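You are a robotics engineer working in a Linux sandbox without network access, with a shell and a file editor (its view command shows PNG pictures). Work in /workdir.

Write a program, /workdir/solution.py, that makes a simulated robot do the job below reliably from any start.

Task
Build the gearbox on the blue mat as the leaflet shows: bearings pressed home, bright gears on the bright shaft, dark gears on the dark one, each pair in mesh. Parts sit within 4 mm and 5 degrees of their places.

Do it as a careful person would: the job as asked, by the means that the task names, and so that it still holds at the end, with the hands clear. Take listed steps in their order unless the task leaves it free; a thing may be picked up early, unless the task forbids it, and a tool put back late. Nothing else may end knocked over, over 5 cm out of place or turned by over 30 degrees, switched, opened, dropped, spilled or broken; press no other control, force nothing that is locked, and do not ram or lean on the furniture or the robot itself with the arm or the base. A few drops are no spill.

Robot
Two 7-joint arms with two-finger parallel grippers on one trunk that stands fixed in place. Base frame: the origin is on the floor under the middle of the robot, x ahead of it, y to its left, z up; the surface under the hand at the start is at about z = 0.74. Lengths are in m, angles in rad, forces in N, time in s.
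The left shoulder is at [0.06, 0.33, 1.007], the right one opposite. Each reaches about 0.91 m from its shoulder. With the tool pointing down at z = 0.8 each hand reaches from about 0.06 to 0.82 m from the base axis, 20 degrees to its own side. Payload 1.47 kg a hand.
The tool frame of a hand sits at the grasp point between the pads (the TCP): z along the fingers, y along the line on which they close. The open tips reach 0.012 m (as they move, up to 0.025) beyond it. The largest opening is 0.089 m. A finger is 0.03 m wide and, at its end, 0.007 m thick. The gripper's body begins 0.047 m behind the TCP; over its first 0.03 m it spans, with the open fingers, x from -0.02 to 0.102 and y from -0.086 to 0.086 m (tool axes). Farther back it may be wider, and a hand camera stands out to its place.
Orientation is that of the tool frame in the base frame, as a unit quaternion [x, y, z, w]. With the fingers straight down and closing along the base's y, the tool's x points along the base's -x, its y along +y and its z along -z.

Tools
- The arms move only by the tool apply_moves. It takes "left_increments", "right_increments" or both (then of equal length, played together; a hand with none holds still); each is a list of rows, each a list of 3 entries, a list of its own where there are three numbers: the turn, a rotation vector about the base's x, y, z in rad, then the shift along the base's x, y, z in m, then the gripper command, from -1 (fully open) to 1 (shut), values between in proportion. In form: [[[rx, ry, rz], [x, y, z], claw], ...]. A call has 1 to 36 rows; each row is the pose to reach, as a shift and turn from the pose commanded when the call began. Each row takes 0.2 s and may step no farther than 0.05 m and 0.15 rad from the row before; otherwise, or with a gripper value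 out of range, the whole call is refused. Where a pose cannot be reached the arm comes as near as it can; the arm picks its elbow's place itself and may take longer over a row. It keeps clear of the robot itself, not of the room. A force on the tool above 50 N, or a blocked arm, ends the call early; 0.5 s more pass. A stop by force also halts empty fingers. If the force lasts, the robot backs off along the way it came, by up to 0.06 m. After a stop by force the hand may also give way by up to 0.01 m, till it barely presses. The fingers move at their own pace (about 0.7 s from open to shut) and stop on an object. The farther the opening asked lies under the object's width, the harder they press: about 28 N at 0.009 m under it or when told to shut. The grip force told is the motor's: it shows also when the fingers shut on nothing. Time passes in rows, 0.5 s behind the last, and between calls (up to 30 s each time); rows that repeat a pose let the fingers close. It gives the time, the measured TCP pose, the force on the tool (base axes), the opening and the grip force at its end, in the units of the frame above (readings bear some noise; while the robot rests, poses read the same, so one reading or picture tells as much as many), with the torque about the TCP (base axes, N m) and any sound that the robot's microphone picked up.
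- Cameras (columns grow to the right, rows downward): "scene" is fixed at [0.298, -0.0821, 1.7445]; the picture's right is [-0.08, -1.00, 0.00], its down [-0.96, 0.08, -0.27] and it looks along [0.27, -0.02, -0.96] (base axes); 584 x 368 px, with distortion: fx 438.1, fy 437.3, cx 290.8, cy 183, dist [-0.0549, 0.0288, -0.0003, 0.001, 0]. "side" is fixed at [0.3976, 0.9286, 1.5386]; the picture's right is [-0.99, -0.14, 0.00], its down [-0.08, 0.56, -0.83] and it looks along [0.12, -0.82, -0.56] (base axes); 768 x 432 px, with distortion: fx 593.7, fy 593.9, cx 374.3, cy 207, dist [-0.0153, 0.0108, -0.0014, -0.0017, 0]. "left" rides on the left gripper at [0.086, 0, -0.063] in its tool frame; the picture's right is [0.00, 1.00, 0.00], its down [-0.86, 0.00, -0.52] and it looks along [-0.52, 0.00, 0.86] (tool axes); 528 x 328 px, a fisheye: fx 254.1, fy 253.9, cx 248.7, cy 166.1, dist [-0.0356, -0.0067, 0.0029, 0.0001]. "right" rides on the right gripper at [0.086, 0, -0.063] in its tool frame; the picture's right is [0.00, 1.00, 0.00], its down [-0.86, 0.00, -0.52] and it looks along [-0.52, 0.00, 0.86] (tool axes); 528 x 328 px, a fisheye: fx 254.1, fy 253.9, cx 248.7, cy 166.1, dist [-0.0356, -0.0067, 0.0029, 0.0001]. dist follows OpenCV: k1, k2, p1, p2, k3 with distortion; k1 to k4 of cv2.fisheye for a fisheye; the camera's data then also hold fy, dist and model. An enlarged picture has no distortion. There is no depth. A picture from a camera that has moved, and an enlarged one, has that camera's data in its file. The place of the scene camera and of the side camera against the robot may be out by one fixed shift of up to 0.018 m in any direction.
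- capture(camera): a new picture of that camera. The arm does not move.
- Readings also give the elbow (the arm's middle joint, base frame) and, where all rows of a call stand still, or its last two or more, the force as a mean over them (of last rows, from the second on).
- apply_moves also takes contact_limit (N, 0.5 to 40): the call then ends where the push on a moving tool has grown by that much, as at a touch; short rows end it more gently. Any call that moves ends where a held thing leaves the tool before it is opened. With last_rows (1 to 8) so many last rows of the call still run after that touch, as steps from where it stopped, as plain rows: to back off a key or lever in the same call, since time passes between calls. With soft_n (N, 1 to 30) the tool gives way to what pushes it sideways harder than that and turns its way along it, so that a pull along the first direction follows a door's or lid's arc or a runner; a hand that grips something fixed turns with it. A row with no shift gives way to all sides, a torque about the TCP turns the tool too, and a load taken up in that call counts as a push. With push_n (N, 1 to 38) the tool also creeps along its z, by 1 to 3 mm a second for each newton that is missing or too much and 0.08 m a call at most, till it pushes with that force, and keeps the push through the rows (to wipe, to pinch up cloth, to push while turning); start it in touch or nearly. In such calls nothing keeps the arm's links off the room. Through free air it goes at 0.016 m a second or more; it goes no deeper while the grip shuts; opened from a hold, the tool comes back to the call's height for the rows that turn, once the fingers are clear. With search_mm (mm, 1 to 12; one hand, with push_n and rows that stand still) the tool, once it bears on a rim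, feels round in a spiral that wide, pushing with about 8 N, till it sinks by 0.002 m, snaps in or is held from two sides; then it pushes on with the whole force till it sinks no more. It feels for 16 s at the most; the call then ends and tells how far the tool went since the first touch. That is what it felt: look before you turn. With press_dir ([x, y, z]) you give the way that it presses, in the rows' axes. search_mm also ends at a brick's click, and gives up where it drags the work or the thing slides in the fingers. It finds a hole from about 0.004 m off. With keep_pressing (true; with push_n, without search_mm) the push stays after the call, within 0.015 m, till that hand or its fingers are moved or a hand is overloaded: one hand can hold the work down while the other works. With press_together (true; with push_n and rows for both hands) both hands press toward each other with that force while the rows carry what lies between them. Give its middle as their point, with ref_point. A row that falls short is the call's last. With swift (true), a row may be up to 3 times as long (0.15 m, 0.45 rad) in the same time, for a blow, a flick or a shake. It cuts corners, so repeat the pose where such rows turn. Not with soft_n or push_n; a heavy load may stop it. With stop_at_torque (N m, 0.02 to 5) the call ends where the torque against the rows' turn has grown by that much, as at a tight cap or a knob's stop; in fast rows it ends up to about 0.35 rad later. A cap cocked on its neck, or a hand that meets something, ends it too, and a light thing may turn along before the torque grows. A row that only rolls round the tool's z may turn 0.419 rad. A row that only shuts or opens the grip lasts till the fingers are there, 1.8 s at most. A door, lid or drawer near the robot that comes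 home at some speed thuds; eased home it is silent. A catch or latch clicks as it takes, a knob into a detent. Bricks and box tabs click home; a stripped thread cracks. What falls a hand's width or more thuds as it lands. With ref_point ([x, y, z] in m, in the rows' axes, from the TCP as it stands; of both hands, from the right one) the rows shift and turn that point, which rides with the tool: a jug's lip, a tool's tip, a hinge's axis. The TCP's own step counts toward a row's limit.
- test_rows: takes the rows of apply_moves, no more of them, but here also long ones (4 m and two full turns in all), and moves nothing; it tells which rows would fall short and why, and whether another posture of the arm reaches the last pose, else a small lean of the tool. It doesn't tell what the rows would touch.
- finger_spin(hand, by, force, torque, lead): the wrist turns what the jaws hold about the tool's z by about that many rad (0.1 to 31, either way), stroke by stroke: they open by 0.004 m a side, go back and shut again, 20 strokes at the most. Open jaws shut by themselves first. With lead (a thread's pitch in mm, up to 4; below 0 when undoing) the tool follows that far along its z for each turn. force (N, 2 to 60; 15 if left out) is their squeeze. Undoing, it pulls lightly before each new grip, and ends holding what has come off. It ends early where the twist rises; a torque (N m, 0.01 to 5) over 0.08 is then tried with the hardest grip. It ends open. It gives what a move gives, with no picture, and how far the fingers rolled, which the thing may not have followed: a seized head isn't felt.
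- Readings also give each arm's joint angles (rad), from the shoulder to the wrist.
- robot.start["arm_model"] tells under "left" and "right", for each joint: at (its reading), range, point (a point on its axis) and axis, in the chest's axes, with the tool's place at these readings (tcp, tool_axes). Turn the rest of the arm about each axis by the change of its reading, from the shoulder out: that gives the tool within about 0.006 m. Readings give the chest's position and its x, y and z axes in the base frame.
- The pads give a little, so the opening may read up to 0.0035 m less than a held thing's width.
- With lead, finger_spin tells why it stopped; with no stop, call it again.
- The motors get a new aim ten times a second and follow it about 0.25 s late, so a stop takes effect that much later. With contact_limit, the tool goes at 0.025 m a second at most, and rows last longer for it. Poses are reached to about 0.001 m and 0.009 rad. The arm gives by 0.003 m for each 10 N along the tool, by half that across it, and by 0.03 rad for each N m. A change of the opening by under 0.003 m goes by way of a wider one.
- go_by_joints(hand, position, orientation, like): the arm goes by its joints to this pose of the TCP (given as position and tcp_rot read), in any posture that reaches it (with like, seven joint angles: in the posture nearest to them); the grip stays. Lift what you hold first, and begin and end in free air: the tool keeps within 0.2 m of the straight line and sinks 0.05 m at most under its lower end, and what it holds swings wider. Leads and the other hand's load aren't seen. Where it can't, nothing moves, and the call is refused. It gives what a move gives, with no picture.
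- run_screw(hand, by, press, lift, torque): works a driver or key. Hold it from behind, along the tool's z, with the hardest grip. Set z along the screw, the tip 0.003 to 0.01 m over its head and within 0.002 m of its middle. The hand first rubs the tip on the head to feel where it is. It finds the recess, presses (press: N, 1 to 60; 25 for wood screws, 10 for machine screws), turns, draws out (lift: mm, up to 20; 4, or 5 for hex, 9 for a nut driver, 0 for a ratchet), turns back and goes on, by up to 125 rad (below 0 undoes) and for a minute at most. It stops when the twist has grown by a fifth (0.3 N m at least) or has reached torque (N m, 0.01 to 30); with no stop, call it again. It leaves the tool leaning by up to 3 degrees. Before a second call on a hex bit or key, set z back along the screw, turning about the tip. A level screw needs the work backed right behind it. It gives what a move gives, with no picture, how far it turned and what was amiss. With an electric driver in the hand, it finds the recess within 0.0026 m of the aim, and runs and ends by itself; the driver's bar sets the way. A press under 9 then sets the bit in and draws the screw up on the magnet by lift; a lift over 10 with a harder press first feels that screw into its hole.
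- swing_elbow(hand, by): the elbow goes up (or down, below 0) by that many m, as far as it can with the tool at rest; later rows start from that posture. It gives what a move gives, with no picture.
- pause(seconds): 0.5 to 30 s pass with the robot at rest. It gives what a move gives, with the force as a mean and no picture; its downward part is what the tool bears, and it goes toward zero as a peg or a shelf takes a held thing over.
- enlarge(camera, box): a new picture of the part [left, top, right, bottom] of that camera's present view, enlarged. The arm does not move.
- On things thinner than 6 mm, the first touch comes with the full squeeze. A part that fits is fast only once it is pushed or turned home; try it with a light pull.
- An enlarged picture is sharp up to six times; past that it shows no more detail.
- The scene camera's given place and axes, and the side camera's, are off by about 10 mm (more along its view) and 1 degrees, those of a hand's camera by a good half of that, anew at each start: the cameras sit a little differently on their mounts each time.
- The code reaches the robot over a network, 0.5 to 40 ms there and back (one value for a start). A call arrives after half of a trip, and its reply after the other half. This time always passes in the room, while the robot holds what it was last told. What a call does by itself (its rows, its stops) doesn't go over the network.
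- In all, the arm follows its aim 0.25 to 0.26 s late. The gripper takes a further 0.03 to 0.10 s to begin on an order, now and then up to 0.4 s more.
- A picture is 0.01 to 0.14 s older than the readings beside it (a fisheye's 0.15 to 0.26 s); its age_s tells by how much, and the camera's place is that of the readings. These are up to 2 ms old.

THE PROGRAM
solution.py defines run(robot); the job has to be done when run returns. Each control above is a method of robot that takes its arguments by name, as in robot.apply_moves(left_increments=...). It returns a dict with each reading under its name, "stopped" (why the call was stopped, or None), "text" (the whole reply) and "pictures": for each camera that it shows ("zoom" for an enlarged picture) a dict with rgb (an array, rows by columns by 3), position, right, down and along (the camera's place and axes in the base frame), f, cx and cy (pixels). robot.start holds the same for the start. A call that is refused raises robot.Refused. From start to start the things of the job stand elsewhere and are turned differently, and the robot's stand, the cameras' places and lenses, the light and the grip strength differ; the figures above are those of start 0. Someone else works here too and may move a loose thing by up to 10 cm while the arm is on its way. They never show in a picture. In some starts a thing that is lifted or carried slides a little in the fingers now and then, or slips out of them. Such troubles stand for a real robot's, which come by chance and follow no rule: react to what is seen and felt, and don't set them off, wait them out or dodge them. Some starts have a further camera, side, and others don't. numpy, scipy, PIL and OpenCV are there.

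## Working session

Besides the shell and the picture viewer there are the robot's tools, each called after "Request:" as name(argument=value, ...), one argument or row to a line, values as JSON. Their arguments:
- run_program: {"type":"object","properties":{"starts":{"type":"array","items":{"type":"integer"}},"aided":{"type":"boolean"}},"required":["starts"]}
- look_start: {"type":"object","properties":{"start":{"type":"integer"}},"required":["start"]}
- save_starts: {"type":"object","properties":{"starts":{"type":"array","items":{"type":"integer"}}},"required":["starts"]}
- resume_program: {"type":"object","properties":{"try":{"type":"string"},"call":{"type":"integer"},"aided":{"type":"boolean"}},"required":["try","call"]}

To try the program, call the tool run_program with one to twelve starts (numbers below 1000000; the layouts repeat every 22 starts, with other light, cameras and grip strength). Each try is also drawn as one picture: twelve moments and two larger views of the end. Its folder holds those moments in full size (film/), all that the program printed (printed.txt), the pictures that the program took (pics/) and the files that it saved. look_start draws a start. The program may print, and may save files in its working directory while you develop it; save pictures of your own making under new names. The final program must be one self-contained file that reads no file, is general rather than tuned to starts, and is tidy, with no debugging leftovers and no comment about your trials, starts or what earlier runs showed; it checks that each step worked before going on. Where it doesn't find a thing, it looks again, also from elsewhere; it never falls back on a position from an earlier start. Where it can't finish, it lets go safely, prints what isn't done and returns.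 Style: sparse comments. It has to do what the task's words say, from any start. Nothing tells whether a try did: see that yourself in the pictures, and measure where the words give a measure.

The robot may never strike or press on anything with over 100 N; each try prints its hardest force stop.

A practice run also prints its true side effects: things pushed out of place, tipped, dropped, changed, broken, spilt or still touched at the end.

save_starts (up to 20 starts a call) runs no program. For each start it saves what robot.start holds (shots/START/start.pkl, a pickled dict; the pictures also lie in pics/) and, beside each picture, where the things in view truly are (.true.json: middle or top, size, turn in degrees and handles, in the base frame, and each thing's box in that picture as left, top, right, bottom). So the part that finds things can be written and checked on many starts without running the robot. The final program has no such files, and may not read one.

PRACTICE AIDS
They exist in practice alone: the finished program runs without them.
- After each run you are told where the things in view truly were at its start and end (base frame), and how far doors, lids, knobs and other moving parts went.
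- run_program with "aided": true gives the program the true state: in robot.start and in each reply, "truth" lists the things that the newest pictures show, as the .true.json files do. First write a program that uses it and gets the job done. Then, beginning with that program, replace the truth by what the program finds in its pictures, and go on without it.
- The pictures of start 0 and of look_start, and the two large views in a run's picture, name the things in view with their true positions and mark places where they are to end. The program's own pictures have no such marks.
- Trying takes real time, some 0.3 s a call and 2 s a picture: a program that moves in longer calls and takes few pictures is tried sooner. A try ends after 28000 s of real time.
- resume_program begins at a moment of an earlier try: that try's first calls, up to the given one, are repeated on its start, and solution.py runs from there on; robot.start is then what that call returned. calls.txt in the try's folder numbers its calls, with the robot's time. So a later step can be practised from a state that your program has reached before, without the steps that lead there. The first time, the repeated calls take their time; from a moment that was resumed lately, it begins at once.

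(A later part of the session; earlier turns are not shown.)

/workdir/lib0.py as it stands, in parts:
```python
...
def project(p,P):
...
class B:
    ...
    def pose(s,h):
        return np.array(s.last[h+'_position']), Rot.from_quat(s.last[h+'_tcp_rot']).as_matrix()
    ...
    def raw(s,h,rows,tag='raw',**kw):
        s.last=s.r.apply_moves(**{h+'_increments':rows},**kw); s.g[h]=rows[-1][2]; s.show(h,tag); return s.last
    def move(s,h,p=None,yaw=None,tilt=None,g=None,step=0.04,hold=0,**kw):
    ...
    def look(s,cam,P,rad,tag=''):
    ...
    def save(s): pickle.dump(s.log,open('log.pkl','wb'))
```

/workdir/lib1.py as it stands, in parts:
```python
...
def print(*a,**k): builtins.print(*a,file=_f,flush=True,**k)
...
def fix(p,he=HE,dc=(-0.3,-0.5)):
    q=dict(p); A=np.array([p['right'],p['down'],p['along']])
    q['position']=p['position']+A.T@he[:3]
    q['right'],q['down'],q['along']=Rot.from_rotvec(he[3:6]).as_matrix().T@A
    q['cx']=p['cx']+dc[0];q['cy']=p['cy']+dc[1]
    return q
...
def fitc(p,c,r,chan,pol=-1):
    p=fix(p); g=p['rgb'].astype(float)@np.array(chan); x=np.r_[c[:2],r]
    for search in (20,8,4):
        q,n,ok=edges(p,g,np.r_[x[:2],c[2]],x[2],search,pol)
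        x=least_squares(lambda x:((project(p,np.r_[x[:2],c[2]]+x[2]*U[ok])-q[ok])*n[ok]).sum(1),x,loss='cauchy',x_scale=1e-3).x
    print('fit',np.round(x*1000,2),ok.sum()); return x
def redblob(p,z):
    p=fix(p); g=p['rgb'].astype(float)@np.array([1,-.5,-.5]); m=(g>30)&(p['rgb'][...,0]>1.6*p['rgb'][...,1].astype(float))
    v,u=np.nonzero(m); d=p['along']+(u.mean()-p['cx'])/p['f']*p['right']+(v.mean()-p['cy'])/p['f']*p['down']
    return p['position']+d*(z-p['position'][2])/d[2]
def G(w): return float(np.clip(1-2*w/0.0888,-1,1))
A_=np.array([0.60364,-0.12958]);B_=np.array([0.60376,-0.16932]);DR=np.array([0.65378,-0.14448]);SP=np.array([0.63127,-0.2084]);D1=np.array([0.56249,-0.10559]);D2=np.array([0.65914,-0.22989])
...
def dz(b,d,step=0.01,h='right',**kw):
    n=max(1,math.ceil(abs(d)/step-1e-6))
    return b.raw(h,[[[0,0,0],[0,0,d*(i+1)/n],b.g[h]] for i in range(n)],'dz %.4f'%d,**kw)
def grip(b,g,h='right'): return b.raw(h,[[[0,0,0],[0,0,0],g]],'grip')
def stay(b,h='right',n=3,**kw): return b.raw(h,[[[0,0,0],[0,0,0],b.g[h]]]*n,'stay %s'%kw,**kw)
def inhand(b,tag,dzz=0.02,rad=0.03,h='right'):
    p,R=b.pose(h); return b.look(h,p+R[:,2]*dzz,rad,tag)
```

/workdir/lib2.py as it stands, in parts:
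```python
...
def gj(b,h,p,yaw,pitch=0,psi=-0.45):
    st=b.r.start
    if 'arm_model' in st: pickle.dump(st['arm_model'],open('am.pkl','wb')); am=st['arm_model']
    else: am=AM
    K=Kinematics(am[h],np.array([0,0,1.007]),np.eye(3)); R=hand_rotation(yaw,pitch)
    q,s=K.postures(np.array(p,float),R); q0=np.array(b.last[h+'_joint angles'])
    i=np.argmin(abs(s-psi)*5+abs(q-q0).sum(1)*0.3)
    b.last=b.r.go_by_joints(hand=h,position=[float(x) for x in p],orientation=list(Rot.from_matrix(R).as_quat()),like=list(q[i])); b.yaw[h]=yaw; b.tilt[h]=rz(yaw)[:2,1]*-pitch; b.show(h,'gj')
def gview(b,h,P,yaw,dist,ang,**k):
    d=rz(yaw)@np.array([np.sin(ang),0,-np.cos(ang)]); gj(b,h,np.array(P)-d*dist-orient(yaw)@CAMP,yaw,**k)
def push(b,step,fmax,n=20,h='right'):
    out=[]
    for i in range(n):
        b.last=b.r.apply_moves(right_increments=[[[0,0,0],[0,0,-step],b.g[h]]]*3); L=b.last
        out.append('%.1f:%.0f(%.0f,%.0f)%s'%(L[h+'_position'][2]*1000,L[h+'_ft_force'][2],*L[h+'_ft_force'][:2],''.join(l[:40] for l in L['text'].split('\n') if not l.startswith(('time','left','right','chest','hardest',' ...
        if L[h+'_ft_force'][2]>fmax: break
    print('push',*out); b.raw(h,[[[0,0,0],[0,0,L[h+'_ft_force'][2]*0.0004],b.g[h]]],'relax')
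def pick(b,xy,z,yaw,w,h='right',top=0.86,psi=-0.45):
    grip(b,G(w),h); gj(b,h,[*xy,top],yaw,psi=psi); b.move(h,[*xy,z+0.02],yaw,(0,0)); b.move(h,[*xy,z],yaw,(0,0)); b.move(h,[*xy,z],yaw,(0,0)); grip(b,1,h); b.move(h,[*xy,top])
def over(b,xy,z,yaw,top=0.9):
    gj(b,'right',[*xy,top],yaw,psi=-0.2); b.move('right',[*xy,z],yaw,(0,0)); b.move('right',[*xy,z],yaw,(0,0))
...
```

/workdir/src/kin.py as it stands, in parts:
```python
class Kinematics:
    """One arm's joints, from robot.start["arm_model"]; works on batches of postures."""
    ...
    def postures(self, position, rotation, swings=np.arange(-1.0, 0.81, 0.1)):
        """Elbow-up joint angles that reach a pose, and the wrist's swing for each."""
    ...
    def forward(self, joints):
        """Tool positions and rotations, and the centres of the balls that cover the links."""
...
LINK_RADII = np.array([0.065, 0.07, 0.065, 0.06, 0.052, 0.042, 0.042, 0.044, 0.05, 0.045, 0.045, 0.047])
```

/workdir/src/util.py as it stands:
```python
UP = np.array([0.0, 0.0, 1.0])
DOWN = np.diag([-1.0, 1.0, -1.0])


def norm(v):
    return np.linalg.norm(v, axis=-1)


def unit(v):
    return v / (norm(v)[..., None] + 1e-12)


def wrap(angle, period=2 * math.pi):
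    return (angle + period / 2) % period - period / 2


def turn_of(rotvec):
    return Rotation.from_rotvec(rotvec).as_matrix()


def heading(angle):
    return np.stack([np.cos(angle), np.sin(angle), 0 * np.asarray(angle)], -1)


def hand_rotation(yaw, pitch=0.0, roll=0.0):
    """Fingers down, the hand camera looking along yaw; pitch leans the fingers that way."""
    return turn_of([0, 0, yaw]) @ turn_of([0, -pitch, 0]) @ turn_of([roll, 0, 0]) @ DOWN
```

View /workdir/tmp/m.png

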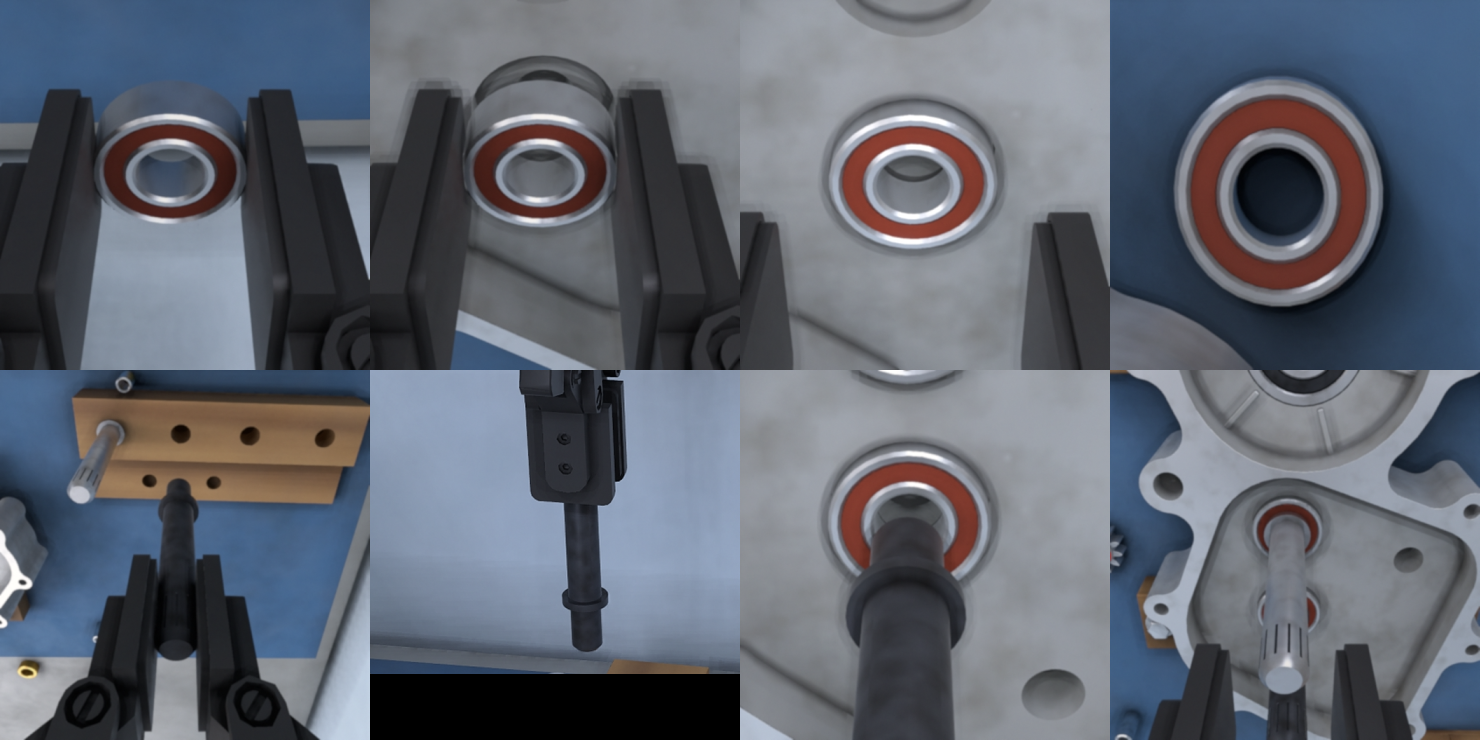

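```bash
cd /workdir; python3 - <<'EOF' >> lib2.py
import pickle
st=pickle.load(open('/workdir/shots/0/start.pkl','rb'))
c={k:{a:(b.tolist() if hasattr(b,'tolist') else b) for a,b in p.items() if a!='rgb'} for k,p in st['pictures'].items()}
print('CAMS=',c)
print('''
for k,sh in (('scene',(368,584)),('side',(432,768)),('left',(328,528)),('right',(328,528))): CAMS[k]['rgb']=np.zeros(sh); CAMS[k]['position']=np.array(CAMS[k]['position'])
def resumed(robot):
    class S: pass
    r=robot.pause(seconds=0.5); s=S(); s.start=dict(r,pictures=CAMS); b=B(s); b.r=robot
    for h in b.g: b.g[h]=G(r[h+'_grip_width'])
    return b
def phase(p,c,z,r,N):
    p=fix(p); a=np.linspace(0,2*np.pi,720,endpoint=False); P=np.stack([c[0]+r*np.cos(a),c[1]+r*np.sin(a),0*a+z],1); u=project(p,P)
    g=p['rgb'].astype(float)@np.array([1.3,0,-0.5]); v=ndi.map_coordinates(g,[u[:,1],u[:,0]],order=1,mode='nearest'); h=((v-v.mean())*np.exp(1j*N*a)).mean()
    print('phase',N,np.angle(h),abs(h)); return np.angle(h)/N
''')
EOF
cat > e6.py <<'EOF'
def run(robot):
    b=resumed(robot); h='right'
    def up(z=0.93): b.move(h,[*b.pose(h)[0][:2],z])
    def prof(t): b.look('side',b.pose(h)[0]-[0,0,0.045],0.055,t)
    up()
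    # spindle, tilted grasp
    grip(b,G(0.024)); R=hand_rotation(0.3,0.3); P=np.array([0.824,-0.385,0.790])-R[:,2]*0.012
    gj(b,h,P+[0,0,0.09],0.3,0.3); b.look(h,[0.824,-0.385,0.78],0.04,'spindle'); b.move(h,P,0.3,b.tilt[h]); b.move(h,P,0.3,b.tilt[h]); grip(b,1); up(0.93); inhand(b,'spindle',0.03,0.04)
    R=hand_rotation(1.9,0.3); P=np.array([*SP,0.790+0.045])-R[:,2]*0.012
    gj(b,h,P+[0,0,0.09],1.9,0.3,psi=-0.2); prof('spindle'); b.move(h,P,1.9,b.tilt[h]); b.move(h,P,1.9,b.tilt[h])
    dz(b,-0.03,0.002,contact_limit=4); push(b,0.0015,10); grip(b,G(0.024)); up()
    # bright red
    pick(b,(0.51085,-0.15469),0.7695,2.2,0.036,top=0.92); inhand(b,'red')
    over(b,A_,0.90,4.71,top=0.93); inhand(b,'above')
    dz(b,-0.075,0.005,contact_limit=5); stay(b); inhand(b,'down'); grip(b,G(0.032)); up(); 
    gview(b,h,[*A_,0.79],3.14,0.19,0.25); p=b.look(h,[*A_,0.79],0.03,'red on'); pa=phase(p,A_,0.795,0.012,13)
    # dark red by the left hand
    pick(b,(0.576,0.212),0.765,0.5,0.072,h='left',top=0.83); gj(b,'left',[0.44,-0.03,0.83],0.5); b.move('left',[0.44,-0.03,0.77]); dz(b,-0.01,0.003,h='left',contact_limit=3); grip(b,G(0.072),'left'); dz(b,0.06,h='left'); gj(b,'left',[0.3,0.45,1.0],0.5)
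    P=np.array([0.44,-0.03,0.75]); gview(b,h,P,1.57,0.19,0.15); p=b.look(h,P,0.04,'dark red'); P=redblob(p,0.75); x=fitc(p,P,0.0238,[1,-.5,-.5]); pb=phase(p,x,0.75,0.028,31)
    pick(b,x[:2],0.7665,1.57,0.070,top=0.92); inhand(b,'dred',rad=0.04)
    # clash: tooth on tooth
    want=np.pi/2-(pa+np.pi/2)*13/31; pitch=2*np.pi/31; yaw=4.71+((want-(pb+4.71-1.57)+pitch/2)%pitch-pitch/2); print('yaw',yaw)
    over(b,B_,0.89,yaw,top=0.93); inhand(b,'above',rad=0.04)
    dz(b,-0.08,0.005,contact_limit=5); push(b,0.001,8,n=5); inhand(b,'clash',rad=0.05)
    for i in range(4):
        b.raw(h,[[[0,0,0.03],[0,0,-0.0005],1]]*2,'turn')
    dz(b,-0.008,0.002,contact_limit=5); inhand(b,'mesh',rad=0.05)
    grip(b,G(0.064)); up()
    gview(b,h,[*B_,0.79],3.14,0.19,0.25); p=b.look(h,[*B_,0.79],0.055,'pair')
    gview(b,h,[*B_,0.79],1.57,0.19,0.7); p=b.look(h,[*B_,0.79],0.055,'pair')
    # drum, dowel
    up(); pick(b,(0.421,-0.263),0.815,1.57,0.044,top=0.95); inhand(b,'drum',0.03,0.05); gj(b,h,[0.6,-0.1,0.98],3.14); prof('drum')
    over(b,DR,0.862,3.14,top=0.97); dz(b,-0.03,0.002,contact_limit=4); push(b,0.0015,10); grip(b,G(0.04)); up(0.95)
    pick(b,(0.50482,-0.277),0.776,1.57,0.02,top=0.93); inhand(b,'dowel',rad=0.02); 
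    over(b,D1,0.835,1.57,top=0.95); dz(b,-0.02,0.002,contact_limit=4); push(b,0.0015,16,n=10); grip(b,G(0.02)); dz(b,0.03); inhand(b,'dowel',0.05,0.03)
    grip(b,1); dz(b,-0.03,0.003,contact_limit=4); push(b,0.003,25,n=6); up()
    b.save()
EOF
cat lib0.py lib1.py src/util.py src/kin.py lib2.py e6.py > solution.py
```

```text
(no output)
```

Request:
resume_program(
  try="008_start0",
  call=177,
  aided=true,
)

```text
start 0: the program crashed; ended at 199 s after 6 calls; force stops 0; side effects: none; picture: runs/009_start0/film.png
truly, at the start (base frame, m): long bright shaft middle [0.724, -0.315, 0.796], turned -92.0 degrees; dark shaft middle [0.722, -0.361, 0.791], turned -92.0 degrees; short yellow-plated spindle middle [0.824, -0.385, 0.771], turned -159.0 degrees; shift drum middle [0.421, -0.263, 0.782], turned 140.0 degrees; bronze thrust collar middle [0.656, -0.006, 0.744], turned 32.0 degrees; bronze thrust collar middle [0.435, -0.187, 0.744], turned -73.0 degrees; hollow dowel middle [0.505, -0.277, 0.75], turned 101.0 degrees; bright red-ringed gear middle [0.511, -0.155, 0.746], turned 157.0 degrees; dark red-ringed gear middle [0.576, 0.212, 0.746], turned 47.0 degrees; bright yellow-ringed gear middle [0.444, 0.063, 0.746], turned 79.0 degrees; dark yellow-ringed gear middle [0.765, 0.156, 0.746], turned 63.0 degrees; bright green-ringed gear middle [0.552, 0.11, 0.746], turned 88.0 degrees; dark green-ringed gear middle [0.722, 0.039, 0.746], turned -107.0 degrees; bright blue-ringed gear middle [0.483, 0.196, 0.746], turned 162.0 degrees; dark blue-ringed gear middle [0.571, 0.016, 0.746], turned -3.0 degrees; white-ringed kick pinion middle [0.356, -0.061, 0.746], turned 1.0 degrees
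truly, at the end (base frame, m): long bright shaft middle [0.604, -0.13, 0.813], turned -11.0 degrees; dark shaft middle [0.604, -0.17, 0.808], turned -3.0 degrees; short yellow-plated spindle middle [0.824, -0.385, 0.771], turned -159.0 degrees; shift drum middle [0.421, -0.263, 0.782], turned 140.0 degrees; bronze thrust collar middle [0.656, -0.006, 0.744], turned 32.0 degrees; bronze thrust collar middle [0.435, -0.187, 0.744], turned -73.0 degrees; hollow dowel middle [0.505, -0.277, 0.75], turned 101.0 degrees; bright red-ringed gear middle [0.511, -0.155, 0.746], turned 157.0 degrees; dark red-ringed gear middle [0.576, 0.212, 0.746], turned 47.0 degrees; bright yellow-ringed gear middle [0.444, 0.063, 0.746], turned 79.0 degrees; dark yellow-ringed gear middle [0.765, 0.156, 0.746], turned 63.0 degrees; bright green-ringed gear middle [0.552, 0.11, 0.746], turned 88.0 degrees; dark green-ringed gear middle [0.722, 0.039, 0.746], turned -107.0 degrees; bright blue-ringed gear middle [0.483, 0.196, 0.746], turned 162.0 degrees; dark blue-ringed gear middle [0.571, 0.016, 0.746], turned -3.0 degrees; white-ringed kick pinion middle [0.356, -0.061, 0.746], turned 1.0 degrees
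Traceback (most recent call last):
  File "solution.py", line 272, in run
    gj(b,h,P+[0,0,0.09],0.3,0.3); b.look(h,[0.824,-0.385,0.78],0.04,'spindle'); b.move(h,P,0.3,b.tilt[h]); b.move(h,P,0.3,b.tilt[h]); grip(b,1); up(0.93); inhand(b,'spindle',0.03,0.04)
                                                                                ~~~~~~^^^^^^^^^^^^^^^^^^^
  File "solution.py", line 51, in move
    s.last=s.r.apply_moves(**{h+'_increments':rows},**kw)
           ~~~~~~~~~~~~~~~^^^^^^^^^^^^^^^^^^^^^^^^^^^^^^^
Refused: row 1 steps farther than a row can; nothing moved
```

```bash
cd /workdir; D=$(ls -d runs/* | tail -1); echo $D; grep -v -e ^snap -e ^move -e ^gj $D/log.txt
```

```text
runs/009_start0
grip [603.6, -129.3, 930.2] F [0.0, 0.7, 0.1] w24.1 0.0 
refused [ 293.    0.  348. -143.] -143.0 is not a number from 0 to 328
```

```bash
cd /workdir; cat runs/009_start0/log.txt; grep -n "^def project\|^DOWN\|^def rv\|^def orient\|^def rz" solution.py
```

```text
move  [603.7, -129.2, 930.4] F [0.1, 0.9, -0.3] w24.1 0.1 
grip [603.6, -129.3, 930.2] F [0.0, 0.7, 0.1] w24.1 0.0 
gj [642.0, -226.3, 1108.3] F [0.9, -0.1, 0.0] w24.1 0.0 was blocked (forearm on someth the right forearm leant on something, up to 41 N
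refused [ 293.    0.  348. -143.] -143.0 is not a number from 0 to 328
4:DOWN=np.diag([-1.,1.,-1.])
5:def rv(v): return Rot.from_rotvec(v).as_matrix()
6:def rz(a): return rv([0,0,a])
7:def orient(yaw,tilt=(0,0)): return rv([tilt[0],tilt[1],0])@rz(yaw)@DOWN
8:def project(p,P):
122:DOWN = np.diag([-1.0, 1.0, -1.0])
```

```bash
cd /workdir; python3 - <<'EOF'
import numpy as np, math, pickle
from scipy.spatial.transform import Rotation
exec(open('src/util.py').read()); exec(open('src/kin.py').read())
am=pickle.load(open('runs/007_start0/am.pkl','rb'))
np.set_printoptions(precision=3,suppress=True,linewidth=150)
K=Kinematics(am['right'],np.array([0,0,1.007]),np.eye(3))
q,s=K.postures(np.array([0.6036,-0.1293,0.93]),hand_rotation(4.71))
R=hand_rotation(0.3,0.3); P=np.array([0.824,-0.385,0.88])-R[:,2]*0.012
q1,s1=K.postures(P,R); print(np.c_[s1,q1])
for q0,ss in zip(q,s):
    if q0[1]<0 and -0.35<ss<-0.05:
        i=np.argmin(abs(s1+0.45)*5+abs(q1-q0).sum(1)*0.3)
        t=np.linspace(0,1,101)[:,None]; p,_,b=K.forward(q0+(q1[i]-q0)*t)
        d=norm(p-[0.642,-0.2263,1.1083]); k=d.argmin(); print(ss,q0,s1[i],k,d[k],(b[k,:,1]-LINK_RADII))
EOF
```

```text
[[ 0.1    2.837 -1.011 -2.707  0.878 -0.287  1.027  2.843]
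 [-0.3    0.203  1.087 -0.743  0.84   0.845  1.158  2.452]
 [-0.2    0.068  1.005 -0.378  0.866  0.499  1.063  2.551]
 [-0.1   -0.062  0.974 -0.088  0.881  0.222  1.02   2.649]
 [-0.    -0.187  0.978  0.175  0.885 -0.032  1.01   2.746]
 [ 0.1   -0.305  1.011  0.434  0.878 -0.287  1.027  2.843]]
-0.30000000000000016 [-2.073 -0.572  2.226  1.608  0.478  1.202 -1.515] -0.30000000000000016 12 0.09952787393666239 [-0.328 -0.345 -0.251 -0.251 -0.236 -0.265 -0.271 -0.271 -0.208 -0.217 -0.209 -0.202]
-0.20000000000000018 [-2.253 -0.478  2.48   1.619  0.314  1.154 -1.415] -0.30000000000000016 13 0.08698439067387288 [-0.347 -0.373 -0.276 -0.282 -0.261 -0.286 -0.289 -0.286 -0.223 -0.229 -0.221 -0.214]
-0.1000000000000002 [-2.496 -0.418  2.789  1.625  0.156  1.126 -1.315] -0.30000000000000016 14 0.07769698308370986 [-0.362 -0.393 -0.296 -0.305 -0.279 -0.3   -0.301 -0.296 -0.233 -0.234 -0.227 -0.221]
```

```bash
cd /workdir && ls && cat src/util.py && cat src/kin.py
```

```text
armfit.py
ba.py
ba2.py
dev.py
e1.py
e2.py
e3.py
e4.py
e5.py
e6.py
kin0.py
lib0.py
lib1.py
lib2.py
meas1.py
mont.py
pics
runs
shots
solution.py
src
start0
tmp
UP = np.array([0.0, 0.0, 1.0])
DOWN = np.diag([-1.0, 1.0, -1.0])


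def norm(v):
    return np.linalg.norm(v, axis=-1)


def unit(v):
    return v / (norm(v)[..., None] + 1e-12)


def wrap(angle, period=2 * math.pi):
    return (angle + period / 2) % period - period / 2


def turn_of(rotvec):
    return Rotation.from_rotvec(rotvec).as_matrix()


def heading(angle):
    return np.stack([np.cos(angle), np.sin(angle), 0 * np.asarray(angle)], -1)


def hand_rotation(yaw, pitch=0.0, roll=0.0):
    """Fingers down, the hand camera looking along yaw; pitch leans the fingers that way."""
    return turn_of([0, 0, yaw]) @ turn_of([0, -pitch, 0]) @ turn_of([roll, 0, 0]) @ DOWN
class Kinematics:
    """One arm's joints, from robot.start["arm_model"]; works on batches of postures."""

    def __init__(self, model, chest, chest_axes):
        self.at = np.array(model["at"])
        self.range = np.array(model["range"])
        self.axes = unit(np.array(model["axis"]) @ chest_axes)
        self.points = np.array(model["point"]) @ chest_axes + chest
        self.tcp = np.array(model["tcp"]) @ chest_axes + chest
        self.tool = (np.array(model["tool_axes"]) @ chest_axes).T
        shoulder, elbow, wrist = self.points[[0, 3, 5]]
        z = self.tool[:, 2]
        self.upper, self.fore = norm(elbow - shoulder), norm(wrist - elbow)
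        self.upper_bend = math.acos(abs(self.axes[2] @ unit(elbow - shoulder)))
        self.fore_bend = math.acos(abs(self.axes[4] @ unit(wrist - elbow)))
        self.hand = (self.tcp - wrist) @ z
        side = self.tcp - wrist - self.hand * z
        self.offset = norm(side)
        own = self._axes(wrist[None], z, unit(side)[None])[0][0]
        self.signs = np.sign((own * self.axes).sum(-1))
        self.zero = self._angles(self.axes, self.tool[:, 0])

    def _axes(self, wrist, z, radial):
        line = wrist - self.points[0]
        span = norm(line)[:, None]
        line = line / span
        cos_s = (self.upper ** 2 + span ** 2 - self.fore ** 2) / (2 * self.upper * span)
        cos_w = (self.fore ** 2 + span ** 2 - self.upper ** 2) / (2 * self.fore * span)
        at_shoulder = np.arccos(np.clip(cos_s, -1, 1)) + self.upper_bend
        at_wrist = np.arccos(np.clip(cos_w, -1, 1)) + self.fore_bend
        out, down = (line * radial).sum(-1, keepdims=True), (line @ z)[:, None]
        ratio = np.cos(at_wrist) / np.hypot(out, down)
        pitch = np.arctan2(down, out) + np.arccos(np.clip(ratio, -1, 1))
        fore = np.cos(pitch) * radial + np.sin(pitch) * z
        below = unit(fore - (fore * line).sum(-1, keepdims=True) * line)
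        upper = np.cos(at_shoulder) * line - np.sin(at_shoulder) * below
        one = np.ones_like(line)
        axes = [one * UP, unit(np.cross(UP, upper)), upper, np.cross(line, below), fore, np.cross(z, radial), one * z]
        possible = (span[:, 0] < self.upper + self.fore - 0.006) & (abs(ratio[:, 0]) < 0.995)
        return np.stack(axes, 1), possible

    @staticmethod
    def _angles(axes, tool_x):
        edge = np.ones_like(axes[..., :1, :])
        before = np.concatenate([edge * [1, 0, 0], axes[..., :-1, :]], -2)
        after = np.concatenate([axes[..., 1:, :], edge * tool_x], -2)
        return np.arctan2((np.cross(before, after) * axes).sum(-1), (before * after).sum(-1))

    def postures(self, position, rotation, swings=np.arange(-1.0, 0.81, 0.1)):
        """Elbow-up joint angles that reach a pose, and the wrist's swing for each."""
        z = rotation[:, 2]
        heading = position - self.hand * z - self.points[0]
        heading = math.atan2(heading[1], heading[0]) + swings
        radial = unit(np.cross(z, np.stack([-np.sin(heading), np.cos(heading), 0 * heading], -1)))
        axes, possible = self._axes(position - self.hand * z - self.offset * radial, z, radial)
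        axes = axes[possible] * self.signs[:, None]
        axes = np.concatenate([axes, axes * np.array([1, -1, 1, 1, 1, 1, 1])[:, None]])
        middle = self.range.mean(1)
        joints = middle + wrap(self.at + self._angles(axes, rotation[:, 0]) - self.zero - middle)
        within = ((joints > self.range[:, 0] + 0.12) & (joints < self.range[:, 1] - 0.12)).all(1)
        return joints[within], np.tile(swings[possible], 2)[within]

    def forward(self, joints):
        """Tool positions and rotations, and the centres of the balls that cover the links."""
        turn, shift = np.tile(np.eye(3), (len(joints), 1, 1)), np.zeros((len(joints), 3))
        points, axes = [], []
        for axis, point, sign, angle in zip(self.axes, self.points, self.signs, (joints - self.at).T):
            points.append(turn @ point + shift)
            axes.append(turn @ axis * sign)
            step = Rotation.from_rotvec(angle[:, None] * axis).as_matrix()
            shift = shift + np.einsum("nij,nj->ni", turn, point - step @ point)
            turn = turn @ step
        shoulder, elbow, wrist, flange = points[0], points[3], points[5], points[6]
        upper, hinge, fore, fork, z = axes[2:]
        balls = [shoulder + 0.19 * upper, elbow - 0.055 * hinge, elbow + 0.04 * hinge, wrist - 0.27 * fore,
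                 wrist - 0.17 * fore, wrist - 0.09 * fore + 0.045 * fork, wrist - 0.04 * fore + 0.055 * fork,
                 wrist + 0.055 * fork, wrist - 0.015 * fork, flange - 0.1 * z, flange - 0.05 * z, flange]
        return turn @ self.tcp + shift, turn @ self.tool, np.stack(balls, 1)


LINK_RADII = np.array([0.065, 0.07, 0.065, 0.06, 0.052, 0.042, 0.042, 0.044, 0.05, 0.045, 0.045, 0.047])
```

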